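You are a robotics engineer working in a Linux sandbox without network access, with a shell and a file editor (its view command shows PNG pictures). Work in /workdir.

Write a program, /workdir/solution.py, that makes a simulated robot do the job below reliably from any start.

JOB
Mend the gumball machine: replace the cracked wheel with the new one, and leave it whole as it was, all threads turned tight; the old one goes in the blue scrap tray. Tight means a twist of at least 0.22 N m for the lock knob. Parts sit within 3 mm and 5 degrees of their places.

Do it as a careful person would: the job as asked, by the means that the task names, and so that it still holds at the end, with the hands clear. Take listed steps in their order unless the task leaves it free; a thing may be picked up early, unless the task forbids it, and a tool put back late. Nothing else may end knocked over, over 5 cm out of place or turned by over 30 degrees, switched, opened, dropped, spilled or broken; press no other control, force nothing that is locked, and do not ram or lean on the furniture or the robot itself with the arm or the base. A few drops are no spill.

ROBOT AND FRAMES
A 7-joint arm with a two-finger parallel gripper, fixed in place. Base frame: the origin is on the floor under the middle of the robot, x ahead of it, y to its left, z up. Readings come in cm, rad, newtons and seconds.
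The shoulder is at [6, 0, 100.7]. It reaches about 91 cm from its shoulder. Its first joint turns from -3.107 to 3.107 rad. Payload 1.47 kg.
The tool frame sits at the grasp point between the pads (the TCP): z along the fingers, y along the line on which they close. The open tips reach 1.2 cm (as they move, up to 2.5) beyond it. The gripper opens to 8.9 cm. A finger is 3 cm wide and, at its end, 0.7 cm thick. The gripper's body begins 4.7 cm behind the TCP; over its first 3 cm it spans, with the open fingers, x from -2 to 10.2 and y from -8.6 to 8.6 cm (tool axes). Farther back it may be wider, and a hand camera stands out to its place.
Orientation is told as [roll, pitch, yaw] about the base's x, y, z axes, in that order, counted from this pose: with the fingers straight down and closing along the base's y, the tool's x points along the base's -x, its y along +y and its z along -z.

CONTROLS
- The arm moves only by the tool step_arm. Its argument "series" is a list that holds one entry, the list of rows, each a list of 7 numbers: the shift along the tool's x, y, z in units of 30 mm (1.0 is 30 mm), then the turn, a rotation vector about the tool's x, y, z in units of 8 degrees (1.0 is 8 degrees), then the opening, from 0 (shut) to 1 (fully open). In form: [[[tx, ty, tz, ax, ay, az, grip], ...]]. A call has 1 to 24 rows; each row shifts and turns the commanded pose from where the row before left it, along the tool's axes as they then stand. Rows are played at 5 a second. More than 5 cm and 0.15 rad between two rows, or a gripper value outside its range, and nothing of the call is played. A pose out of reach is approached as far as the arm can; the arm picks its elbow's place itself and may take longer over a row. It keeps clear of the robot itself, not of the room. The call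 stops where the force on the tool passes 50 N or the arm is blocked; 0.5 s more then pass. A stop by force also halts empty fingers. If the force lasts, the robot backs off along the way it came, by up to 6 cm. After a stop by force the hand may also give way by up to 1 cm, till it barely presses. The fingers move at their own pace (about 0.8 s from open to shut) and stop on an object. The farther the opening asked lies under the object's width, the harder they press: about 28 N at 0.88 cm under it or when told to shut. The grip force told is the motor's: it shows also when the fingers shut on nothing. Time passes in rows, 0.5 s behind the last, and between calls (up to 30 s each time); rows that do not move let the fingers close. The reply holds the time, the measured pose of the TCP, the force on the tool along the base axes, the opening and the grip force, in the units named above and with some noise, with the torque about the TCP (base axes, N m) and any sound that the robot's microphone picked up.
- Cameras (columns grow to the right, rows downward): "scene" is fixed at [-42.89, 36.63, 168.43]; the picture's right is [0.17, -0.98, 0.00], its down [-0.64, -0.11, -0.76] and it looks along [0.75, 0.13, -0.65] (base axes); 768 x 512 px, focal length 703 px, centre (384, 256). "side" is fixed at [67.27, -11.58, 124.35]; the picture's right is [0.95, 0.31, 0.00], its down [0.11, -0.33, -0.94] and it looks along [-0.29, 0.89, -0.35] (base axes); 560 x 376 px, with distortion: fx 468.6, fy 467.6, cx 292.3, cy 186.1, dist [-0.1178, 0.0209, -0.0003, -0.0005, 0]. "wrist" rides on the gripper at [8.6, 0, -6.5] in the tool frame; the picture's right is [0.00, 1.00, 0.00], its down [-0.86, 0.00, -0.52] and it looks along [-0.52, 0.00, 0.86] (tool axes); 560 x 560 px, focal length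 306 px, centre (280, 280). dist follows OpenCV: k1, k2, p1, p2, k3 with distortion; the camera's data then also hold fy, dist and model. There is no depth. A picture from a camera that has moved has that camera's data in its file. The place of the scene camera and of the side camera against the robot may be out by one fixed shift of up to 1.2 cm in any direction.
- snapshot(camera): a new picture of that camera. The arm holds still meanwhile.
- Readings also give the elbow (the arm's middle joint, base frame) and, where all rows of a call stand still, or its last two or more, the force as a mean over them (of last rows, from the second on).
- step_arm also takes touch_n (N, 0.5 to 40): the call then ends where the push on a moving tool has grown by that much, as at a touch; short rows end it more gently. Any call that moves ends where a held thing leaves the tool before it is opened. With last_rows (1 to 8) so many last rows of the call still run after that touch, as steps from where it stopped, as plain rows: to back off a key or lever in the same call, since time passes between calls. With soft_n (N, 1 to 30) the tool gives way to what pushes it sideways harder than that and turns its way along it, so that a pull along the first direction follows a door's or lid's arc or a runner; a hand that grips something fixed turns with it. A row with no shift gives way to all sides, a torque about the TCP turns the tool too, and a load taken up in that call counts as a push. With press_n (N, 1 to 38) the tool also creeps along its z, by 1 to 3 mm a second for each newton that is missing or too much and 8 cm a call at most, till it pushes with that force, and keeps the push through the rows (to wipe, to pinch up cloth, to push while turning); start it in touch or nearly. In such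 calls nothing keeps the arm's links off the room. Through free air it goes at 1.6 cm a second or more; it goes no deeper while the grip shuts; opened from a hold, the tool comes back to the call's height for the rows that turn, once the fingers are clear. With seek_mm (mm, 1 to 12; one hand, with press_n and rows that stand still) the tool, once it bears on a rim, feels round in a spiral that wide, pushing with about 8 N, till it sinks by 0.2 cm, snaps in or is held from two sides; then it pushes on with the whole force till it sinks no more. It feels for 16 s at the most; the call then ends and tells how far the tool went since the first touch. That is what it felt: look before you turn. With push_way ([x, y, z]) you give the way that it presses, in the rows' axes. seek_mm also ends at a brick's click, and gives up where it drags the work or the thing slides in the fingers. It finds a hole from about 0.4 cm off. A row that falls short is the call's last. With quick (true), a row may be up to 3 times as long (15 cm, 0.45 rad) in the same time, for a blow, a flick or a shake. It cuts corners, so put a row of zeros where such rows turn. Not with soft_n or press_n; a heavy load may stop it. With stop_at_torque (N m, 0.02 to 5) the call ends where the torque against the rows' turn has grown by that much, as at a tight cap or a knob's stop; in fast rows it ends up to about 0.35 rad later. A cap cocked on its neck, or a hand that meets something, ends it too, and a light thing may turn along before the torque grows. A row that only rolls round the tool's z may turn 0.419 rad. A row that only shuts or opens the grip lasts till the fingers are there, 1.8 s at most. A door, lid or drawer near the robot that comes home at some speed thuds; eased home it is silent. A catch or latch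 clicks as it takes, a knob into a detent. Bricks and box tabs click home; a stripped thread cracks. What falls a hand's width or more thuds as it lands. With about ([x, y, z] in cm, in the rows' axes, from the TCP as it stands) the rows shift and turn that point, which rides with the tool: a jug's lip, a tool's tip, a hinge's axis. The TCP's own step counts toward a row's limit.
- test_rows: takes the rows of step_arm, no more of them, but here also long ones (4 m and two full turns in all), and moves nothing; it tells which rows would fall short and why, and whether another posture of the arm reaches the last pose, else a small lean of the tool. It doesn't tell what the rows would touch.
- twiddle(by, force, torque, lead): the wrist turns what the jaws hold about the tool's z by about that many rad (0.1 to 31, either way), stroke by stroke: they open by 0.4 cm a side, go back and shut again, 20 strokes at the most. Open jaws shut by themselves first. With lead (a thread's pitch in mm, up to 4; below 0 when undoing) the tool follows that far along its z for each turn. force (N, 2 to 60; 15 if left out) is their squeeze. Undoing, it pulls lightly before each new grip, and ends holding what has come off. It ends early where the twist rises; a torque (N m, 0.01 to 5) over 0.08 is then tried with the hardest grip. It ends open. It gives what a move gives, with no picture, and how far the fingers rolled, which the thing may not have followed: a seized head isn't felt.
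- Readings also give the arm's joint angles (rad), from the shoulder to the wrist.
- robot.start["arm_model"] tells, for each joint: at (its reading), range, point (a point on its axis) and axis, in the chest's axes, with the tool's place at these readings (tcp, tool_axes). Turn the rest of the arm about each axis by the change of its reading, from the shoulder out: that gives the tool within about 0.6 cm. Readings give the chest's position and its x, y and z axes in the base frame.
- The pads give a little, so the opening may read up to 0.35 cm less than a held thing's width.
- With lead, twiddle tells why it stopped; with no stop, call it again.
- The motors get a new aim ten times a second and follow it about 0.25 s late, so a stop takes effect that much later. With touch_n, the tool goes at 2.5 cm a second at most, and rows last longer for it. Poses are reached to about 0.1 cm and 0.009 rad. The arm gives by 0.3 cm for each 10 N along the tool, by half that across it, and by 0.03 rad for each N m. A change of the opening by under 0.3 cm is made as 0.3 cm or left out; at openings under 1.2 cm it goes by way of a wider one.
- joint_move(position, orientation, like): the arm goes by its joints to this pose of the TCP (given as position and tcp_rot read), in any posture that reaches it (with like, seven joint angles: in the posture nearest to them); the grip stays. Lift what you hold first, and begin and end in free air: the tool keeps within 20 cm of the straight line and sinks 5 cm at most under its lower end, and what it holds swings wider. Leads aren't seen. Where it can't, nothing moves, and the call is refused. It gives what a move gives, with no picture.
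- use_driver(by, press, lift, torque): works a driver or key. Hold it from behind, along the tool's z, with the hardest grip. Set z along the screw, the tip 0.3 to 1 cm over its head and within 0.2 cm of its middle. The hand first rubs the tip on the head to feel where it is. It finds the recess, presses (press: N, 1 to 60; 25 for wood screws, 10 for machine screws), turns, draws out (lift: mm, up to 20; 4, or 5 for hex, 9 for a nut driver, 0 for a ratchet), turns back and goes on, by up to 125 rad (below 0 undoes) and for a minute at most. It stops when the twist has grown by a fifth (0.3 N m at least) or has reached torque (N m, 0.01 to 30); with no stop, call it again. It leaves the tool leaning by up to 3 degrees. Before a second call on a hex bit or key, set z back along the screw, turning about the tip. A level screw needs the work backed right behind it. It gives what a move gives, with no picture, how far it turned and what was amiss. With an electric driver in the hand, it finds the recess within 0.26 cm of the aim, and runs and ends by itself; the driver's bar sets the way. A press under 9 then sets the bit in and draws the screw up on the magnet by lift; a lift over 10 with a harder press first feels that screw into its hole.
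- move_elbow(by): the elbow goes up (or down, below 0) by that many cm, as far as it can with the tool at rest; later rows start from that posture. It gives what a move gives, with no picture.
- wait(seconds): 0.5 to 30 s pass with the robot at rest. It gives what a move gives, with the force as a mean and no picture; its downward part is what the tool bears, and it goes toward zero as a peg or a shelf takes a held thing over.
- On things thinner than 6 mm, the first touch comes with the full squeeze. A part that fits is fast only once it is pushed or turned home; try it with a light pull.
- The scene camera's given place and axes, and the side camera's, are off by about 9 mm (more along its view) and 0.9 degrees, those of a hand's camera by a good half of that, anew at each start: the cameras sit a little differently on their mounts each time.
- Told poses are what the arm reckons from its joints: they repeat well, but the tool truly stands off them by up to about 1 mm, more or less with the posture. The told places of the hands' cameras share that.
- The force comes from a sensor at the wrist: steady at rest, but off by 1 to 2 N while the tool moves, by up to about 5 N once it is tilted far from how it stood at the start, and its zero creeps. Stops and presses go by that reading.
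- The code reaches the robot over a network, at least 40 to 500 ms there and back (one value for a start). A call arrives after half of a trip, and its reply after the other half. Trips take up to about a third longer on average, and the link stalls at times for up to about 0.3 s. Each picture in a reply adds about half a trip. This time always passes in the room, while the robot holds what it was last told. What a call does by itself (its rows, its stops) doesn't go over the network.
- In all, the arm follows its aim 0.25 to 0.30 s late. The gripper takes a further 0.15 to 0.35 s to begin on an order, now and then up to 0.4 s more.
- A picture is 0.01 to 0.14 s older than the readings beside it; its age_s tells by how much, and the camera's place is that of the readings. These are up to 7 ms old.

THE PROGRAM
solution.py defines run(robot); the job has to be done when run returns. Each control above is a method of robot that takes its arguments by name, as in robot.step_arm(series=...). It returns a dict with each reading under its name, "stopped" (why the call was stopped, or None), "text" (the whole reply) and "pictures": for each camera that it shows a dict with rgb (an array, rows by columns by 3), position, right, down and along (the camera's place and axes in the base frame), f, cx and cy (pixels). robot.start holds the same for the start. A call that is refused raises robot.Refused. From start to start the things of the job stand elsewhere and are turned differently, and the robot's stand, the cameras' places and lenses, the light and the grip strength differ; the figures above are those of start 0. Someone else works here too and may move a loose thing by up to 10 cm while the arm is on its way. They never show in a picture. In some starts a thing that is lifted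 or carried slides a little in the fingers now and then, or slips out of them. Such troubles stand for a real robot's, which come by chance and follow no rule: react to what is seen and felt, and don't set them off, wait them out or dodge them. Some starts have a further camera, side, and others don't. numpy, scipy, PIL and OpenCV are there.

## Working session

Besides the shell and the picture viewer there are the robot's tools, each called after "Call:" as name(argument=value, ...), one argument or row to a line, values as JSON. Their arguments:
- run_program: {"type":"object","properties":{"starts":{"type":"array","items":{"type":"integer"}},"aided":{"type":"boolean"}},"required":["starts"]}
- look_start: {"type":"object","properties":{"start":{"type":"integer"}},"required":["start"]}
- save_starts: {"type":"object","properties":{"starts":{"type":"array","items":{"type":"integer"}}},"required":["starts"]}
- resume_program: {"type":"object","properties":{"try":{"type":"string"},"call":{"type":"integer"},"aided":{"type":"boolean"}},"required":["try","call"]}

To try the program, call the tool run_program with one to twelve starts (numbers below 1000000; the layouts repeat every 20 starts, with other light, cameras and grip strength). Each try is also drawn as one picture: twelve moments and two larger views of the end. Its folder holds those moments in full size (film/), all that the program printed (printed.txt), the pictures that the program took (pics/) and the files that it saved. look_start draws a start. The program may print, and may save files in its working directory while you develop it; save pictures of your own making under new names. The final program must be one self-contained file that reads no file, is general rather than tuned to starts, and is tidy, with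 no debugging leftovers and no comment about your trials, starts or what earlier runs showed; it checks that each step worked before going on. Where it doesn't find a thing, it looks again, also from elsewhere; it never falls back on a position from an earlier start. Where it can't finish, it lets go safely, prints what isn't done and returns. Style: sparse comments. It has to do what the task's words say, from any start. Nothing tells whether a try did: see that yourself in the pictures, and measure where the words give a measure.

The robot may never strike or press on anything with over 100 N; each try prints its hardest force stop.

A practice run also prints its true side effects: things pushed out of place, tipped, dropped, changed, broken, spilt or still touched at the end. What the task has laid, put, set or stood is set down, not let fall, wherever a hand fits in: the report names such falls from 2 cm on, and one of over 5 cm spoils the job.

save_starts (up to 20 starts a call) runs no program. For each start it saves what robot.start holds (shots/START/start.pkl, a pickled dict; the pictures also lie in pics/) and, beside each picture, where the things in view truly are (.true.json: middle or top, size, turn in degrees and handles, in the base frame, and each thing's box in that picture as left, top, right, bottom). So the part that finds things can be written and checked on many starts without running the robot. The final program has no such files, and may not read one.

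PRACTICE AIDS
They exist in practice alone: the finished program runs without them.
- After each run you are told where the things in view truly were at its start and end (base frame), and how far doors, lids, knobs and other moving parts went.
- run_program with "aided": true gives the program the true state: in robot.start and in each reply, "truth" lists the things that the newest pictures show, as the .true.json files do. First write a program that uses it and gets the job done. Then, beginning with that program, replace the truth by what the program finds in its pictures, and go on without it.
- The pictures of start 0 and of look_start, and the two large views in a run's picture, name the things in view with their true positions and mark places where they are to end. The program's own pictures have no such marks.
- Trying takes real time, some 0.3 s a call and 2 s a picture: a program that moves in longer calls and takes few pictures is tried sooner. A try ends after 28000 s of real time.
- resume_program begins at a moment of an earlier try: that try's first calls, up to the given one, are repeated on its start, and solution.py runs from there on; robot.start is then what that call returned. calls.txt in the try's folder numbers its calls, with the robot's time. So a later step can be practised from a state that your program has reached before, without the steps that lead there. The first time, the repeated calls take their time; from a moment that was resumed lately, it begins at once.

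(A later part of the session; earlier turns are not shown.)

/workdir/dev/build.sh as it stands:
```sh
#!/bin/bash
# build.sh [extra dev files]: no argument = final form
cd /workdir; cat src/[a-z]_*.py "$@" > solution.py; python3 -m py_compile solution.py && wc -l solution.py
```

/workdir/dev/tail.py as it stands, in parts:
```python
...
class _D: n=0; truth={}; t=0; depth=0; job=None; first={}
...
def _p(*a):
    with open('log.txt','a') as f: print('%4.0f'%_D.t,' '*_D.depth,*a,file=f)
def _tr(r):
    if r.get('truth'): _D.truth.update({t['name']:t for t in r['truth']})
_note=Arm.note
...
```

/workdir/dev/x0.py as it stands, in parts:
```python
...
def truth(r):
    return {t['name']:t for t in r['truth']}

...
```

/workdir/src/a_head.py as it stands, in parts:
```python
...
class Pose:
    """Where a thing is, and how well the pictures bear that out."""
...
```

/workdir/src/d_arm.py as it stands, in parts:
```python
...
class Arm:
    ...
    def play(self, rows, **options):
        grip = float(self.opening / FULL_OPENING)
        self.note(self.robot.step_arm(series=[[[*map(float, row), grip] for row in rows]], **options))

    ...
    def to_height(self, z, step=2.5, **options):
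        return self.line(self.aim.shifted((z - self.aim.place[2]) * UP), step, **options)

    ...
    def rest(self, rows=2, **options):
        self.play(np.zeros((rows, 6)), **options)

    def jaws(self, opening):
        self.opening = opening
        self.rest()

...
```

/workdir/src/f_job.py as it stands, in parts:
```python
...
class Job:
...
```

View /tmp/a.png

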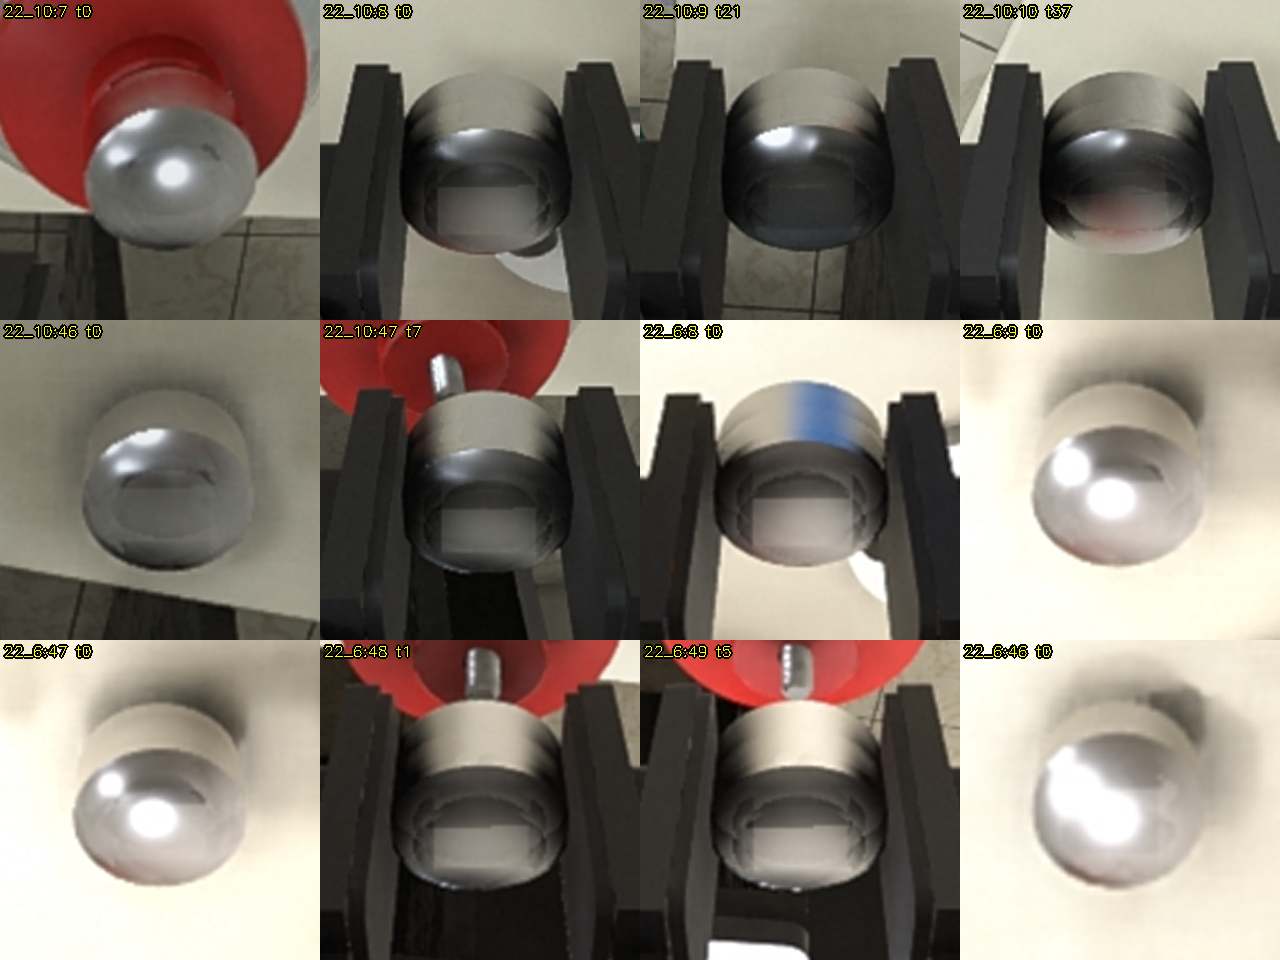

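```bash
cd /workdir && sed -n '13,42p' runs/022_start6/log.txt | cut -c1-210; grep -n twiddle runs/022_start10/calls.txt | cut -c1-200; grep -n twiddle runs/022_start6/calls.txt | cut -c1-200; tail -3 runs/022_start10/calls.txt | cut -c1-200; ls runs | tr '\n' ' '
```

```text
  32   unscrew lock knob
  38      look s7 [35.29 43.19 99.99] j [ 1.2  0.2 -0.3  1.8  0.   1.2 -1.6]
  38    note_machine -> True [35.29 43.18 73.95] sc 0.71 yaw -0 lean 0.0 ERR [-0.07  0.03 -0.05] (true yaw -45.0 tilt 0)
 104    use -> twiddle [35.36 43.18 95.33] [ 0.6  0.2  0.4  1.8 -0.1  1.1 -2.4] w 4.07 knob [35.36 43.18 95.33] sc 0.00 yaw 146 lean 179.4 ERR [0.06 0.08 2.73] (true yaw 7.0 tilt 0)
 109    grasp -> True w 2.69 F [ 0.  -0.1  0. ] hold [ 0.01 -0.    2.8 ]
 111      > [35.3, 43.21, 95.31] F [-0.3, -0.3, 0.1] w 2.69 stopped in row 4: the force on the tool changed by as much as was asked; the commanded pose now lies on the row's line, as far along as the tool got
 177    use -> twiddle [35.31 43.16 95.51] [ 0.4  0.2  0.6  1.8 -0.2  1.1 -2.3] w 4.07 knob [35.31 43.16 95.51] sc 0.00 yaw 169 lean 179.2 ERR [0.01 0.06 2.71] (true yaw 61.0 tilt 0)
 181    grasp -> True w 2.65 F [ 1.1  1.6 -0.1] hold [ 0.06 -0.    2.78]
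 183      > [35.34, 43.15, 95.48] F [0.5, 0.3, 0.0] w 2.65 stopped in row 5: the force on the tool changed by as much as was asked; the commanded pose now lies on the row's line, as far along as the tool got
 252    use -> twiddle [35.34 43.16 95.77] [ 0.4  0.2  0.7  1.9 -0.2  1.1 -2.3] w 4.07 knob [35.34 43.16 95.77] sc 0.00 yaw 12 lean 179.3 ERR [0.04 0.06 2.77] (true yaw 113.0 tilt 0)
 256    grasp -> True w 2.65 F [-0.3 -0.1  0.1] hold [0.04 0.   2.85]
 258      > [35.31, 43.17, 95.75] F [-0.5, -0.5, 0.1] w 2.65 stopped in row 5: the force on the tool changed by as much as was asked; the commanded pose now lies on the row's line, as far along as the tool got
 324    use -> twiddle [35.35 43.14 95.97] [ 0.2  0.2  0.8  1.9 -0.2  1.1 -3.1] w 4.0 knob [35.35 43.14 95.97] sc 0.00 yaw 96 lean 179.5 ERR [0.05 0.04 2.97] (true yaw 53.0 tilt 0)
 329    grasp -> True w 2.69 F [-0.6  0.7  0.7] hold [-0.01 -0.    3.  ]
 331      > [35.29, 43.19, 95.95] F [-0.7, -0.4, 0.4] w 2.69 stopped in row 5: the force on the tool changed by as much as was asked; the commanded pose now lies on the row's line, as far along as the tool got
 407    use -> twiddle [35.35 43.15 96.12] [ 0.7  0.2  0.3  1.8 -0.1  1.1  1.6] w 4.05 knob [35.35 43.15 96.12] sc 0.00 yaw -171 lean 179.7 ERR [0.05 0.05 3.12] (true yaw -151.0 tilt 0)
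 413    grasp -> True w 2.69 F [0.4 0.7 0.2] hold [-0.02 -0.    3.17]
 415      > [35.28, 43.2, 96.12] F [-0.2, 0.0, 0.4] w 2.69 stopped in row 4: the force on the tool changed by as much as was asked; the commanded pose now lies on the row's line, as far along as the tool got
 462       > [35.35, 43.13, 96.72] F [-0.3, -0.1, -0.1] w 2.69 it has come off its thread and is still held
 462    use -> twiddle [35.35 43.13 96.72] [ 0.3  0.2  0.8  1.8 -0.2  1.2 -2.7] w 2.69 knob [35.35 43.13 96.72] sc 0.00 yaw -64 lean 179.6 ERR [0.05 0.03 3.22] (true yaw -46.0 tilt 0)
 463    grasp -> True w 2.69 F [-0.4 -0.1 -0.3] hold [-0.01  0.    3.76]
 468   lay_aside lock knob
 468    plan_spots -> {'globe': ([41.0, 58.0], 20), 'baffle plate': ([33.0, 68.0], 20), 'lid': ([22.0, 48.0], 30), 'lock knob': ([16.0, 55.0], -20)}
 475      look s8 [16.24 55.1  82.25] j [ 0.8  0.6  0.6  1.8 -0.4  0.9 -1.1]
 475    note_hold -> hold [ 0.07 -0.01  3.25] [16.16 55.14 79.  ] sc 0.58 yaw -59 lean 0.1 ERR [-0.04  0.04 -0.1 ] (true yaw -105.0 tilt 0)
 481      > [16.42, 55.15, 77.18] F [-0.2, -0.1, 0.2] w 2.69 stopped in row 12: the force on the tool changed by as much as was asked; the commanded pose now lies on the row's line, as far along as the tool got
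 481    release [16.34 55.18 73.93] sc 0.00 yaw -59 lean 0.1 ERR [-0.06 -0.02 -0.07] (true yaw -105.0 tilt 0) F [-0.2 -0.1  0.2]
 486      look s9 [16.35 55.1  81.67] j [ 0.8  0.6  0.6  1.8 -0.4  0.9 -1.1]
 486    note_part -> True lock knob [16.31 55.19 73.95] sc 0.62 yaw -59 lean 0.0 ERR [-0.09 -0.01 -0.05] (true yaw -105.0 tilt 0)
 486   take lid
27:27 99.6 s twiddle
34:34 172.8 s twiddle
41:41 227.8 s twiddle
311:311 663.2 s twiddle
314:314 710.3 s twiddle
317:317 763.8 s twiddle
27:27 104.5 s twiddle
34:34 177.0 s twiddle
41:41 251.5 s twiddle
48:48 324.3 s twiddle
55:55 407.4 s twiddle
62:62 461.9 s twiddle
316:316 902.2 s twiddle
353 811.3 s step_arm
354 814.0 s step_arm
355 815.0 s step_arm
002_start6 003_start6 004_start6 005_start6 006_start6 007_start6 008_start6 009_start6 010_start6 011_start6 012_start6 013_start6 014_start6 015_start6 016_start6 017_start6 018_start6 019_start10 020_start10 020_start19 021_start0 021_start1 021_start10 021_start11 021_start12 021_start2 021_start3 021_start4 021_start5 021_start7 021_start8 021_start9 022_start10 022_start6 
```

```bash
cd /workdir && sed -n '20,28p' runs/022_start6/calls.txt && cat > dev/k0.py <<'E'

# experiment helpers
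def _setup(robot, machine):
    job=Job(robot); _D.job=job; job.machine=Pose(np.array(machine,float)); return job, job.arm
def _st(arm,tag=''):
    k=_D.truth.get('lock knob',{}); m=_D.truth.get('machine body',{})
    _p(tag,arm.pose.place,'F',arm.force,'T %.3f'%arm.twist,'w',arm.width,'j',np.round(arm.joints,1)[[0,2,6]],'knob',k.get('yaw'),k.get('foot_top_z',[0])[0],k.get('tilt'),'mach',m.get('yaw'),m.get('centre',[0,0])[:2],m.get('tilt'),(arm.stopped or '')[:60])
def _note2(s,r):
    _note(s,r); _D.t=r['time']; _tr(r); _D.text=r['text']
    for l in r['text'].split('\n'):
        if 'sound' in l.lower() or 'heard' in l.lower(): _p(l)
Arm.note=_note2; Arm.roll=_roll
E
cat > dev/k1.py <<'E'
def run(robot):
    job,arm=_setup(robot,[35.29,43.18,73.95]); _st(arm,'start')
    arm.opening=4.0
    def rollrows(angle,swing,rise=0.0,**o):
        n=int(np.ceil(abs(angle)/swing-1e-6))
        arm.play([(0,0,-rise/3/n,0,0,np.degrees(angle)/8/n)]*n,**o); arm.aim=arm.pose
    rollrows(2.0-arm.joints[6],0.4); _st(arm,'back')
    arm.jaws(0.0); _st(arm,'shut')
    arm.rest(4,soft_n=1); _st(arm,'soft')
    for i in range(10):
        rollrows(-0.07,0.08); _st(arm,'loosen')
    for i in range(4):
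        rollrows(-0.8,0.4,0.8/62.8); _st(arm,'rigid')
    for s in range(3):
        arm.jaws(4.0); rollrows(2.0-arm.joints[6],0.4); _st(arm,'back')
        arm.jaws(0.0); _st(arm,'shut')
        for i in range(2):
            rollrows(-2.0,0.4,soft_n=2); _st(arm,'soft')
    for s in range(8):
        arm.jaws(4.0); rollrows(2.0-arm.joints[6],0.4); _st(arm,'back')
        arm.jaws(0.0); _st(arm,'shut')
        z=arm.pose.place[2]
        for i in range(2):
            rollrows(-2.0,0.4,press_n=3,push_way=[0,0,-1]); _st(arm,'pull')
            if arm.pose.place[2]>z+0.8: return
E
dev/build.sh dev/tail.py dev/k0.py dev/k1.py
```

```text
20 31.8 s step_arm
21 32.1 s snapshot
22 36.9 s step_arm
23 38.1 s step_arm
24 38.4 s snapshot
25 40.0 s step_arm
26 41.6 s step_arm
27 104.5 s twiddle
28 106.3 s step_arm
1320 solution.py
```

Call:
resume_program(
  try="022_start6",
  call=26,
  aided=true,
)

```text
start 6: the program ran to its end; ended at 166 s after 67 calls; force stops 0; side effects: none; picture: runs/023_start6/film.png
truly, at the start (base frame, cm): new wheel middle [25.4, 56.8, 75.0], turned -77.0 degrees; baffle plate middle [35.3, 43.1, 81.5], turned -45.0 degrees; clear globe middle [35.3, 43.1, 85.9], turned -45.0 degrees; globe lid middle [35.3, 43.1, 91.3], turned -45.0 degrees; lock knob middle [35.3, 43.1, 93.4], turned -45.0 degrees; cracked wheel middle [35.3, 43.1, 79.6], turned -45.0 degrees; blue scrap tray top [8.7, 63.5, 74.4], turned -44.0 degrees; machine body middle [35.0, 42.8, 83.7], turned -45.0 degrees
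truly, at the end (base frame, cm): new wheel middle [25.4, 56.8, 75.0], turned -77.0 degrees; baffle plate middle [35.3, 43.1, 81.5], turned -44.0 degrees; clear globe middle [35.3, 43.1, 85.9], turned -44.0 degrees; globe lid middle [35.3, 43.1, 91.3], turned -44.0 degrees; lock knob middle [35.3, 43.1, 94.0], turned 83.0 degrees; cracked wheel middle [35.3, 43.1, 79.6], turned -44.0 degrees; blue scrap tray top [8.7, 63.5, 74.4], turned -44.0 degrees; machine body middle [35.0, 42.7, 83.7], turned -44.0 degrees; blue scrap tray middle [8.7, 63.5, 75.1], turned -44.0 degrees
```

```bash
cd /workdir && cat runs/023_start6/log.txt | cut -c1-170
```

```text
  42  start [35.3  43.13 95.05] F [-0.4 -0.2  0.3] T 0.000 w 4.44 j [ 1.3 -0.3 -1.6] knob -45.0 92.4 0 mach -45.0 [35.0, 42.8] 0 
  44  back [35.27 43.17 95.08] F [-0.4  0.2  0.3] T 0.000 w 4.05 j [ 1.6 -0.7  1.9] knob -45.0 92.4 0 mach -45.0 [35.0, 42.8] 0 
  46  shut [35.3  43.2  95.14] F [1.3 1.1 0.6] T -0.010 w 2.69 j [ 1.6 -0.7  1.9] knob -45.0 92.4 0 mach -45.0 [35.0, 42.8] 0 
  48  soft [35.3  43.2  95.14] F [-0.1  0.1  0.5] T -0.020 w 2.69 j [ 1.6 -0.7  1.9] knob -45.0 92.4 0 mach -45.0 [35.0, 42.8] 0 
  49  loosen [35.29 43.2  95.14] F [0.3 0.1 0.3] T -0.050 w 2.69 j [ 1.6 -0.7  1.9] knob -41.0 92.4 0 mach -45.0 [35.0, 42.8] 0 
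  50  loosen [35.29 43.2  95.14] F [-2.3 -2.3  1. ] T -0.070 w 2.69 j [ 1.6 -0.7  1.8] knob -37.0 92.4 0 mach -45.0 [35.0, 42.8] 0 
  51  loosen [35.29 43.2  95.14] F [-2.1 -2.7  1. ] T -0.050 w 2.69 j [ 1.6 -0.6  1.7] knob -33.0 92.4 0 mach -45.0 [35.0, 42.8] 0 
  52  loosen [35.29 43.2  95.14] F [-2.1 -2.7  1. ] T -0.050 w 2.69 j [ 1.6 -0.6  1.7] knob -29.0 92.4 0 mach -45.0 [35.0, 42.8] 0 
  53  loosen [35.29 43.19 95.14] F [-2.  -2.8  1. ] T -0.050 w 2.69 j [ 1.5 -0.6  1.6] knob -25.0 92.4 0 mach -45.0 [35.0, 42.8] 0 
  54  loosen [35.28 43.19 95.14] F [-1.9 -3.   1.3] T -0.040 w 2.69 j [ 1.5 -0.6  1.5] knob -21.0 92.4 0 mach -45.0 [35.0, 42.8] 0 
  55  loosen [35.28 43.19 95.14] F [-2.1 -3.   1.2] T -0.050 w 2.69 j [ 1.5 -0.6  1.5] knob -17.0 92.4 0 mach -45.0 [35.0, 42.8] 0 
  56  loosen [35.28 43.19 95.14] F [-2.4 -2.6  1.2] T -0.040 w 2.69 j [ 1.5 -0.6  1.4] knob -13.0 92.4 0 mach -45.0 [35.0, 42.8] 0 
  57  loosen [35.28 43.19 95.14] F [-2.2 -2.9  1.1] T -0.040 w 2.69 j [ 1.5 -0.6  1.3] knob -9.0 92.4 0 mach -45.0 [35.0, 42.8] 0 
  58  loosen [35.28 43.18 95.15] F [-2.  -2.9  1.1] T -0.040 w 2.69 j [ 1.5 -0.6  1.3] knob -5.0 92.4 0 mach -45.0 [35.0, 42.8] 0 
  59  rigid [35.29 43.13 95.16] F [-2.1 -2.3  0.8] T -0.040 w 2.69 j [ 1.4 -0.5  0.5] knob 41.0 92.4 0 mach -45.0 [35.0, 42.8] 0 
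  61  rigid [35.33 43.1  95.17] F [-2.3 -2.4  0.8] T -0.020 w 2.69 j [ 1.4 -0.4 -0.3] knob 87.0 92.4 0 mach -45.0 [35.0, 42.8] 0 
  62  rigid [35.38 43.11 95.18] F [-1.  -3.5  1. ] T -0.040 w 2.69 j [ 1.3 -0.3 -1.1] knob 133.0 92.4 0 mach -45.0 [35.0, 42.8] 0 
  63  rigid [35.41 43.15 95.19] F [ 1.1 -1.8  0.1] T -0.020 w 2.69 j [ 1.2 -0.2 -1.9] knob 179.0 92.5 0 mach -45.0 [35.0, 42.8] 0 
  68  back [35.37 43.22 95.17] F [-0.3 -0.1  0.1] T 0.000 w 3.96 j [ 1.6 -0.7  1.9] knob 179.0 92.5 0 mach -45.0 [35.0, 42.8] 0 
  70  shut [35.34 43.2  95.2 ] F [-1.6 -0.6  0.6] T -0.020 w 2.65 j [ 1.6 -0.7  1.9] knob 179.0 92.5 0 mach -45.0 [35.0, 42.8] 0 
  72  soft [35.32 43.12 95.23] F [-2.3 -2.6  0.6] T -0.040 w 2.65 j [ 1.3 -0.4 -0. ] knob -67.0 92.5 0 mach -45.0 [35.0, 42.8] 0 
  74  soft [35.41 43.15 95.27] F [ 1.9 -0.8 -0.2] T -0.030 w 2.65 j [ 1.1 -0.2 -2. ] knob 48.0 92.5 0 mach -45.0 [35.0, 42.8] 0 
  78  back [35.31 43.16 95.24] F [-0.3  0.1  0. ] T 0.000 w 3.96 j [ 1.4 -0.5  1.9] knob 48.0 92.5 0 mach -45.0 [35.0, 42.8] 0 
  80  shut [35.35 43.16 95.23] F [0.6 0.6 0.3] T -0.010 w 2.69 j [ 1.4 -0.5  1.9] knob 48.0 92.5 0 mach -45.0 [35.0, 42.8] 0 
  82  soft [35.34 43.15 95.27] F [0.  0.3 0.1] T -0.030 w 2.69 j [ 1.2 -0.3 -0. ] knob 163.0 92.5 0 mach -45.0 [35.0, 42.8] 0 
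  84  soft [35.36 43.15 95.3 ] F [-0.4 -0.4  2. ] T -0.040 w 2.69 j [ 1. -0. -2.] knob -83.0 92.6 0 mach -45.0 [35.0, 42.8] 0 
  88  back [35.36 43.14 95.24] F [-0.4  0.  -0.2] T 0.000 w 3.91 j [ 1.3 -0.3  2. ] knob -83.0 92.6 0 mach -45.0 [35.0, 42.8] 0 
  90  shut [35.35 43.18 95.26] F [0.9 1.3 0. ] T -0.040 w 2.65 j [ 1.3 -0.3  2. ] knob -83.0 92.6 0 mach -45.0 [35.0, 42.8] 0 
  92  soft [35.33 43.13 95.29] F [ 0.2  0.3 -0.1] T 0.020 w 2.65 j [ 1.1 -0.1 -0. ] knob 32.0 92.6 0 mach -45.0 [35.0, 42.8] 0 
  94  soft [35.35 43.14 95.32] F [ 0.  -0.5  2.4] T -0.040 w 2.65 j [ 0.9  0.1 -2. ] knob 147.0 92.6 0 mach -45.0 [35.0, 42.8] 0 
  98  back [35.29 43.17 95.26] F [0.  0.2 0. ] T 0.000 w 4.05 j [ 1.2 -0.2  2. ] knob 147.0 92.6 0 mach -45.0 [35.0, 42.8] 0 
 100  shut [35.33 43.16 95.26] F [0.4 0.6 0. ] T 0.020 w 2.65 j [ 1.2 -0.2  2. ] knob 147.0 92.6 0 mach -45.0 [35.0, 42.8] 0 
 102  pull [35.33 43.12 95.3 ] F [ 0.1 -0.3 -3.6] T -0.030 w 2.65 j [ 1. -0. -0.] knob -99.0 92.7 0 mach -45.0 [35.0, 42.8] 0 
 104  pull [35.36 43.14 95.33] F [ 0.3  0.7 -2.2] T 0.010 w 2.65 j [ 0.8  0.2 -2. ] knob 16.0 92.7 0 mach -45.0 [35.0, 42.8] 0 
 109  back [35.36 43.12 95.54] F [-0.2  0.3 -0.1] T 0.000 w 4.05 j [ 1. -0.  2.] knob 16.0 92.7 0 mach -45.0 [35.0, 42.8] 0 
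 111  shut [35.34 43.15 95.55] F [ 0.1  0.4 -0.1] T 0.000 w 2.69 j [ 1. -0.  2.] knob 16.0 92.7 0 mach -45.0 [35.0, 42.8] 0 
 113  pull [35.34 43.15 95.6 ] F [-0.4  0.1 -3.2] T -0.030 w 2.69 j [ 0.8  0.1 -0. ] knob 130.0 92.7 0 mach -45.0 [35.0, 42.8] 0 
 115  pull [35.35 43.15 95.63] F [-0.4  0.3 -2.6] T -0.010 w 2.69 j [ 0.7  0.3 -2. ] knob -115.0 92.8 0 mach -45.0 [35.0, 42.8] 0 
 119  back [35.31 43.14 95.66] F [-0.2 -0.2  0.1] T 0.000 w 3.96 j [0.9 0.1 2. ] knob -115.0 92.8 0 mach -45.0 [35.0, 42.8] 0 
 121  shut [35.34 43.15 95.7 ] F [0.8 0.7 0. ] T 0.000 w 2.65 j [0.9 0.1 2. ] knob -115.0 92.8 0 mach -45.0 [35.0, 42.8] 0 
 123  pull [35.34 43.15 95.73] F [ 0.   0.  -2.8] T -0.010 w 2.65 j [ 0.8  0.2 -0. ] knob 0.0 92.8 0 mach -45.0 [35.0, 42.8] 0 
 125  pull [35.36 43.15 95.77] F [-0.5  0.3 -3. ] T -0.020 w 2.65 j [ 0.6  0.4 -2. ] knob 114.0 92.8 0 mach -45.0 [35.0, 42.8] 0 
 129  back [35.33 43.17 95.86] F [-0.2  0.  -0.2] T 0.000 w 3.96 j [0.8 0.1 2. ] knob 114.0 92.8 0 mach -45.0 [35.0, 42.8] 0 
 131  shut [35.35 43.16 95.84] F [0.2 0.2 0.2] T 0.010 w 2.65 j [0.8 0.1 2. ] knob 114.0 92.8 0 mach -45.0 [35.0, 42.8] 0 
 133  pull [35.35 43.17 95.87] F [-0.2 -0.2 -3.1] T -0.030 w 2.65 j [ 0.7  0.3 -0. ] knob -131.0 92.9 0 mach -45.0 [35.0, 42.8] 0 
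 135  pull [35.35 43.16 95.91] F [ 0.1  0.1 -0.1] T 0.010 w 2.65 j [ 0.5  0.5 -2. ] knob -17.0 92.9 0 mach -45.0 [35.0, 42.8] 0 
 140  back [35.34 43.16 96.07] F [-0.1  0.  -0.1] T 0.010 w 3.96 j [0.8 0.2 2. ] knob -17.0 92.9 0 mach -45.0 [35.0, 42.8] 0 
 141  shut [35.36 43.16 96.09] F [-0.1  0.2  0. ] T 0.010 w 2.69 j [0.8 0.2 1.9] knob -17.0 92.9 0 mach -45.0 [35.0, 42.8] 0 
 143  pull [35.35 43.16 96.12] F [-0.3 -0.3 -3.2] T -0.020 w 2.69 j [ 0.6  0.4 -0. ] knob 97.0 92.9 0 mach -45.0 [35.0, 42.8] 0 
 145  pull [35.37 43.16 96.15] F [-0.1 -0.4 -3.3] T -0.010 w 2.69 j [ 0.5  0.5 -2. ] knob -148.0 93.0 0 mach -45.0 [35.0, 42.8] 0 
 150  back [35.31 43.16 96.19] F [-0.2  0.   0. ] T 0.010 w 4.0 j [0.8 0.2 2. ] knob -148.0 93.0 0 mach -45.0 [35.0, 42.8] 0 
 151  shut [35.34 43.17 96.19] F [0.4 0.2 0. ] T 0.000 w 2.69 j [0.8 0.2 2. ] knob -148.0 93.0 0 mach -45.0 [35.0, 42.8] 0 
 153  pull [35.37 43.19 96.37] F [-0.5  0.1 -0.5] T 0.000 w 2.69 j [ 0.6  0.4 -0. ] knob -33.0 93.1 0 mach -45.0 [35.0, 42.8] 0 
 155  pull [35.33 43.18 96.83] F [-0.5 -0.2 -1. ] T 0.010 w 2.69 j [ 0.4  0.6 -2. ] knob 82.0 93.6 0 mach -45.0 [35.0, 42.8] 0 
 160  back [35.28 43.16 96.93] F [-0.4  0.   0.1] T 0.010 w 4.0 j [0.7 0.3 2. ] knob 80.0 93.0 0 mach -45.0 [35.0, 42.8] 0 
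 162  shut [35.33 43.14 96.93] F [ 0.4  0.3 -0.2] T 0.010 w 2.69 j [0.7 0.3 1.9] knob 80.0 93.0 0 mach -45.0 [35.0, 42.8] 0 
 163  pull [35.29 43.21 97.53] F [-0.3 -0.3  0. ] T 0.010 w 0.0 j [0.7 0.3 1. ] knob 83.0 93.0 0 mach -44.0 [35.0, 42.7] 0 stopped in row 4: the held thing left the tool;
 165  pull [35.28 43.24 98.27] F [-0.4 -0.5  0.1] T 0.000 w 0.0 j [ 0.5  0.5 -1. ] knob 83.0 93.0 0 mach -44.0 [35.0, 42.7] 0 
```

```bash
cd /workdir && cat > dev/k2.py <<'E'
def run(robot):
    job,arm=_setup(robot,robot.start['position']); _st(arm,'start')
    arm.opening=4.0; z0=arm.pose.place[2]
    def rollrows(angle,swing,rise=0.0,**o):
        n=int(np.ceil(abs(angle)/swing-1e-6))
        arm.play([(0,0,-rise/3/n,0,0,np.degrees(angle)/8/n)]*n,**o); arm.aim=arm.pose
    rollrows(2.0-arm.joints[6],0.4); _st(arm,'back')
    arm.jaws(0.0); _st(arm,'shut')
    rollrows(-4.0,0.4,press_n=3,push_way=[0,0,-1]); _st(arm,'pull')
    arm.jaws(4.0); arm.to_height(z0-0.3); arm.jaws(0.0); _st(arm,'shut')
    rollrows(4.4,0.4,press_n=4,stop_at_torque=0.1); _st(arm,'fast')
    for k in range(3):
        arm.jaws(4.0); _st(arm,'open'); rollrows(-0.5-arm.joints[6]+0.3*k,0.4); arm.to_height(z0-0.3); _st(arm,'back')
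        arm.jaws(0.0); _st(arm,'shut')
        arm.rest(4,press_n=12); _st(arm,'press')
        for i in range(16):
            rollrows(0.07,0.08,press_n=12); _st(arm,'slow')
    arm.rest(10); _st(arm,'rest')
    arm.jaws(4.0); arm.to_height(z0-0.3); arm.jaws(0.0); _st(arm,'shut')
    for i in range(8):
        rollrows(-0.07,0.08,press_n=12); _st(arm,'undo')
E
dev/build.sh dev/tail.py dev/k0.py dev/k2.py
```

```text
1316 solution.py
```

Call:
resume_program(
  try="022_start10",
  call=26,
  aided=true,
)

```text
start 10: the program ran to its end; ended at 126 s after 82 calls; force stops 0; side effects: gm lid is still touched; gm knob is still touched; picture: runs/024_start10/film.png
truly, at the start (base frame, cm): new wheel middle [36.3, 62.8, 75.0], turned -57.0 degrees; baffle plate middle [46.0, 53.7, 81.5], turned -45.0 degrees; clear globe middle [46.0, 53.7, 85.9], turned -45.0 degrees; globe lid middle [46.0, 53.7, 91.3], turned -45.0 degrees; lock knob middle [46.0, 53.7, 93.4], turned -45.0 degrees; cracked wheel middle [46.0, 53.7, 79.6], turned -45.0 degrees; blue scrap tray top [29.6, 77.8, 74.4], turned -52.0 degrees; machine body middle [45.6, 53.4, 83.7], turned -45.0 degrees
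truly, at the end (base frame, cm): new wheel middle [36.3, 62.8, 75.0], turned -57.0 degrees; baffle plate middle [46.0, 53.8, 81.5], turned -44.0 degrees; clear globe middle [46.0, 53.8, 85.9], turned -44.0 degrees; globe lid middle [46.0, 53.8, 91.3], turned -44.0 degrees; lock knob middle [46.0, 53.8, 93.4], turned -119.0 degrees; cracked wheel middle [46.0, 53.8, 79.6], turned -44.0 degrees; blue scrap tray top [29.6, 77.8, 74.4], turned -52.0 degrees; machine body middle [45.6, 53.4, 83.7], turned -44.0 degrees; blue scrap tray middle [29.6, 77.8, 75.1], turned -52.0 degrees; gumball machine leaflet middle [64.5, 86.3, 87.3], turned -58.0 degrees
```

```bash
cd /workdir && cat runs/024_start10/log.txt | cut -c1-170 | sed 's/j \[[^]]*\]//'
```

```text
  35  start [45.99 53.88 95.01] F [ 0.2 -0.1  0. ] T 0.000 w 4.41  knob -45.0 92.4 0 mach -45.0 [45.6, 53.4] 0 
  37  back [46.01 53.86 95.1 ] F [-0.2 -0.2  0.3] T 0.000 w 4.02  knob -45.0 92.4 0 mach -45.0 [45.6, 53.4] 0 
  39  shut [45.94 53.79 95.13] F [-2.6 -2.7  1. ] T 0.000 w 2.69  knob -45.0 92.4 0 mach -45.0 [45.6, 53.4] 0 
  42  pull [46.04 53.72 95.19] F [-0.7 -3.8 -4.5] T -0.030 w 2.69  knob -176.0 92.5 0 mach -45.0 [45.6, 53.4] 0 
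  46  shut [46.07 53.71 95.  ] F [-1.  -4.3  1.3] T 0.010 w 2.69  knob -176.0 92.5 0 mach -45.0 [45.6, 53.4] 0 
  50  fast [45.92 53.8  94.94] F [-0.6  0.1  0.9] T -0.060 w 2.69  knob -44.0 92.4 0 mach -45.0 [45.6, 53.4] 0 stopped in row 11: the torque grew by the
  52  open [45.92 53.8  94.93] F [-0.1  0.5  0.2] T 0.000 w 4.06  knob -44.0 92.4 0 mach -45.0 [45.6, 53.4] 0 
  54  back [45.95 53.78 94.73] F [0.1 0.  0.2] T 0.010 w 4.06  knob -44.0 92.4 0 mach -45.0 [45.6, 53.4] 0 
  56  shut [45.96 53.8  94.76] F [2.3 0.1 0.1] T 0.020 w 2.65  knob -44.0 92.4 0 mach -45.0 [45.6, 53.4] 0 
  58  press [45.96 53.8  94.75] F [-0.7 -4.2 10.1] T -0.010 w 2.65  knob -44.0 92.4 0 mach -45.0 [45.6, 53.4] 0 
  58  slow [45.96 53.81 94.75] F [-1.2 -5.9 11.7] T 0.110 w 2.65  knob -48.0 92.4 0 mach -45.0 [45.6, 53.4] 0 
  59  slow [45.97 53.82 94.74] F [-1.6 -5.9 11.8] T 0.120 w 2.65  knob -51.0 92.4 0 mach -45.0 [45.6, 53.4] 0 
  60  slow [45.98 53.82 94.73] F [-1.1 -6.7 13.1] T 0.100 w 2.65  knob -54.0 92.4 0 mach -45.0 [45.6, 53.4] 0 
  61  slow [46.04 53.83 94.71] F [-0.9 -5.5 12.1] T 0.170 w 2.65  knob -57.0 92.4 0 mach -45.0 [45.6, 53.4] 0 
  62  slow [46.06 53.83 94.7 ] F [-1.4 -5.8 12.1] T 0.190 w 2.65  knob -61.0 92.4 0 mach -45.0 [45.6, 53.4] 0 
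  63  slow [46.06 53.82 94.69] F [-0.7 -5.1 12.4] T 0.150 w 2.65  knob -64.0 92.4 0 mach -45.0 [45.6, 53.4] 0 
  64  slow [46.06 53.82 94.68] F [ 1.5 -2.7 10.4] T 0.120 w 2.65  knob -68.0 92.4 0 mach -45.0 [45.6, 53.4] 0 
  64  slow [46.07 53.81 94.68] F [ 1.1 -2.6 11.7] T 0.130 w 2.65  knob -72.0 92.4 0 mach -45.0 [45.6, 53.4] 0 
  65  slow [46.08 53.81 94.68] F [-1.2 -5.4 11.9] T 0.130 w 2.65  knob -76.0 92.4 0 mach -45.0 [45.6, 53.4] 0 
  66  slow [46.09 53.81 94.67] F [ 0.  -5.4 11.4] T 0.130 w 2.65  knob -80.0 92.4 0 mach -45.0 [45.6, 53.4] 0 
  67  slow [46.08 53.84 94.64] F [ 1.3 -2.4 11.1] T 0.310 w 2.65  knob -80.0 92.4 0 mach -45.0 [45.6, 53.4] 0 
  68  slow [46.08 53.83 94.6 ] F [ 1.  -2.4 11.6] T 0.150 w 2.65  knob -83.0 92.4 0 mach -45.0 [45.6, 53.4] 0 
  69  slow [46.09 53.82 94.6 ] F [ 0.7 -2.2 11.2] T 0.190 w 2.65  knob -86.0 92.4 0 mach -45.0 [45.6, 53.4] 0 
  69  slow [46.1  53.82 94.59] F [ 2.3 -2.8 10.9] T 0.220 w 2.65  knob -90.0 92.4 0 mach -45.0 [45.6, 53.4] 0 
  70  slow [46.13 53.79 94.58] F [ 2.5 -3.1 12. ] T 0.240 w 2.65  knob -91.0 92.4 0 mach -45.0 [45.6, 53.4] 0 
  71  slow [46.14 53.78 94.56] F [ 2.2 -3.2 12.2] T 0.200 w 2.65  knob -94.0 92.4 0 mach -45.0 [45.6, 53.4] 0 
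  73  open [46.14 53.78 94.57] F [ 0.2 -0.2  0.5] T 0.000 w 3.98  knob -94.0 92.4 0 mach -45.0 [45.6, 53.4] 0 
  75  back [45.96 53.78 94.56] F [-0.2 -0.1 -0.2] T 0.000 w 3.94  knob -94.0 92.4 0 mach -45.0 [45.6, 53.4] 0 
  77  shut [45.97 53.78 94.68] F [ 1.1 -0.1  0.2] T 0.060 w 2.65  knob -94.0 92.4 0 mach -45.0 [45.6, 53.4] 0 
  78  press [45.97 53.78 94.68] F [-1.4 -5.4 12.1] T 0.020 w 2.65  knob -94.0 92.4 0 mach -45.0 [45.6, 53.4] 0 
  79  slow [45.99 53.82 94.65] F [-0.7 -4.7 11.9] T 0.270 w 2.65  knob -94.0 92.4 0 mach -45.0 [45.6, 53.4] 0 
  80  slow [46.02 53.86 94.6 ] F [ 1.  -2.4 11.2] T 0.230 w 2.65  knob -94.0 92.4 0 mach -45.0 [45.6, 53.4] 0 
  80  slow [46.03 53.85 94.6 ] F [ 0.7 -3.1 11.2] T 0.190 w 2.65  knob -98.0 92.4 0 mach -45.0 [45.6, 53.4] 0 
  81  slow [46.03 53.85 94.6 ] F [ 0.6 -2.5 11.4] T 0.210 w 2.65  knob -102.0 92.4 0 mach -45.0 [45.6, 53.4] 0 
  82  slow [46.04 53.84 94.6 ] F [ 0.  -2.4 11.5] T 0.210 w 2.65  knob -106.0 92.4 0 mach -45.0 [45.6, 53.4] 0 
  83  slow [46.04 53.84 94.59] F [ 0.8 -2.3 11.2] T 0.190 w 2.65  knob -110.0 92.4 0 mach -45.0 [45.6, 53.4] 0 
  84  slow [46.05 53.83 94.59] F [ 0.  -3.  12.5] T 0.180 w 2.65  knob -113.0 92.4 0 mach -45.0 [45.6, 53.4] 0 
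  85  slow [46.1  53.83 94.54] F [ 0.7 -2.1 11.4] T 0.230 w 2.65  knob -114.0 92.4 0 mach -45.0 [45.6, 53.4] 0 
  86  slow [46.08 53.83 94.47] F [ 1.2 -3.  11.3] T 0.180 w 2.69  knob -114.0 92.4 0 mach -45.0 [45.6, 53.4] 0 
  86  slow [46.11 53.81 94.4 ] F [ 1.7 -2.5 10.1] T 0.170 w 2.69  knob -114.0 92.4 0 mach -45.0 [45.6, 53.4] 0 
  87  slow [46.13 53.81 94.35] F [ 1.5 -2.1 10.2] T 0.150 w 2.69  knob -115.0 92.4 0 mach -45.0 [45.6, 53.4] 0 
  88  slow [46.16 53.8  94.28] F [ 1.8 -2.3 11.1] T 0.160 w 2.69  knob -115.0 92.4 0 mach -45.0 [45.6, 53.4] 0 
  89  slow [46.17 53.78 94.23] F [ 1.6 -2.4 11.2] T 0.140 w 2.65  knob -115.0 92.4 0 mach -45.0 [45.6, 53.4] 0 
  90  slow [46.17 53.77 94.19] F [ 1.4 -2.4 10.9] T 0.160 w 2.65  knob -116.0 92.4 0 mach -45.0 [45.6, 53.4] 0 
  91  slow [46.2  53.77 94.14] F [ 1.9 -2.4 11.6] T 0.190 w 2.61  knob -116.0 92.4 0 mach -45.0 [45.6, 53.4] 0 
  91  slow [46.2  53.75 94.12] F [ 2.  -2.8 11.5] T 0.280 w 2.61  knob -118.0 92.4 0 mach -45.0 [45.6, 53.4] 0 
  93  open [46.2  53.75 94.12] F [-0.5 -0.2  0.5] T 0.000 w 4.02  knob -118.0 92.4 0 mach -45.0 [45.6, 53.4] 0 
  95  back [45.96 53.79 94.29] F [0. 0. 0.] T -0.010 w 4.02  knob -118.0 92.4 0 mach -45.0 [45.6, 53.4] 0 
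  97  shut [45.98 53.77 94.27] F [ 0.5 -0.5  0.2] T -0.010 w 2.65  knob -118.0 92.4 0 mach -45.0 [45.6, 53.4] 0 
  98  press [45.98 53.77 94.27] F [-1.5 -4.9 12. ] T 0.000 w 2.65  knob -118.0 92.4 0 mach -45.0 [45.6, 53.4] 0 
  99  slow [46.   53.81 94.22] F [-1.3 -5.4 11.7] T 0.130 w 2.65  knob -118.0 92.4 0 mach -45.0 [45.6, 53.4] 0 
 100  slow [46.04 53.83 94.18] F [ 0.2 -2.6 11.2] T 0.200 w 2.65  knob -119.0 92.4 0 mach -45.0 [45.6, 53.4] 0 
 101  slow [46.07 53.84 94.18] F [-1.  -4.  11.7] T 0.270 w 2.61  knob -120.0 92.4 0 mach -45.0 [45.6, 53.4] 0 
 102  slow [46.12 53.86 94.15] F [ 0.9 -2.6 11.3] T 0.360 w 2.65  knob -121.0 92.4 0 mach -45.0 [45.6, 53.4] 0 
 103  slow [46.15 53.84 94.1 ] F [ 3.1 -0.8 10.2] T 0.300 w 2.65  knob -121.0 92.4 0 mach -45.0 [45.6, 53.4] 0 
 104  slow [46.16 53.84 94.04] F [ 1.2 -3.4 10.8] T 0.260 w 2.65  knob -121.0 92.4 0 mach -45.0 [45.6, 53.4] 0 
 104  slow [46.21 53.83 94.  ] F [ 1.8 -3.1 10.7] T 0.250 w 2.69  knob -121.0 92.4 0 mach -45.0 [45.6, 53.4] 0 
 105  slow [46.19 53.81 93.96] F [ 2.4 -0.9 10.6] T 0.210 w 2.69  knob -121.0 92.4 0 mach -45.0 [45.6, 53.4] 0 
 106  slow [46.2  53.79 93.9 ] F [ 1.2 -2.6 11.2] T 0.170 w 2.65  knob -121.0 92.4 0 mach -45.0 [45.6, 53.4] 0 
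 107  slow [46.2  53.77 93.83] F [ 2.6 -2.3 10.4] T 0.150 w 2.65  knob -121.0 92.4 0 mach -45.0 [45.6, 53.4] 0 
 108  slow [46.3  53.76 93.81] F [ 3.8 -2.1 11.9] T 0.230 w 2.65  knob -121.0 92.4 0 mach -45.0 [45.6, 53.4] 0 
 108  slow [46.35 53.74 93.8 ] F [ 4.5 -2.8 11.5] T 0.390 w 2.61  knob -121.0 92.4 0 mach -45.0 [45.6, 53.4] 0 
 109  slow [46.35 53.74 93.81] F [ 3.9 -3.4 11.7] T 0.440 w 2.65  knob -121.0 92.4 0 mach -45.0 [45.6, 53.4] 0 
 110  slow [46.36 53.7  93.81] F [ 4.1 -3.5 11.7] T 0.290 w 2.65  knob -121.0 92.4 0 mach -45.0 [45.6, 53.4] 0 
 111  slow [46.36 53.67 93.81] F [ 4.5 -3.4 11.7] T 0.320 w 2.65  knob -121.0 92.4 0 mach -45.0 [45.6, 53.4] 0 
 112  slow [46.4  53.62 93.81] F [ 5.2 -3.8 11.4] T 0.370 w 2.61  knob -121.0 92.4 0 mach -45.0 [45.6, 53.4] 0 
 114  rest [46.39 53.62 93.81] F [ 5.4 -3.5 11.4] T 0.310 w 2.61  knob -121.0 92.4 0 mach -45.0 [45.6, 53.4] 0 
 119  shut [45.98 53.78 93.82] F [-1.4 -2.1  2.7] T 0.000 w 2.65  knob -121.0 92.4 0 mach -45.0 [45.6, 53.4] 0 
 120  undo [45.93 53.81 93.82] F [-2.1 -1.5  6.6] T -0.360 w 2.65  knob -120.0 92.4 0 mach -45.0 [45.6, 53.4] 0 
 120  undo [45.83 53.8  93.83] F [-3.5 -2.7  8.9] T -0.290 w 2.65  knob -120.0 92.4 0 mach -45.0 [45.6, 53.4] 0 
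 121  undo [45.78 53.81 93.82] F [-5.7 -5.6 10.9] T -0.220 w 2.65  knob -120.0 92.4 0 mach -45.0 [45.6, 53.4] 0 
 122  undo [45.76 53.81 93.81] F [-6.7 -5.6 12.3] T -0.350 w 2.61  knob -120.0 92.4 0 mach -45.0 [45.6, 53.4] 0 
 123  undo [45.74 53.79 93.8 ] F [-7.  -6.7 12.2] T -0.400 w 2.61  knob -120.0 92.4 0 mach -45.0 [45.6, 53.4] 0 
 124  undo [45.8  53.74 93.79] F [-6.3 -5.  11.1] T -0.430 w 2.65  knob -119.0 92.4 0 mach -45.0 [45.6, 53.4] 0 
 125  undo [45.82 53.72 93.79] F [-6.1 -5.5 11. ] T -0.310 w 2.65  knob -119.0 92.4 0 mach -44.0 [45.6, 53.4] 0 
 126  undo [45.87 53.73 93.82] F [-4.8 -5.5 11.6] T -0.270 w 2.65  knob -119.0 92.4 0 mach -44.0 [45.6, 53.4] 0 
```

```bash
cd /workdir && cat > solution.py <<'E'
def run(robot):
    r=robot.step_arm(series=[[[0,0,0,0,0,0,0.0]]*4])
    print(r['gripper_force'])
E
```

```text
(no output)
```

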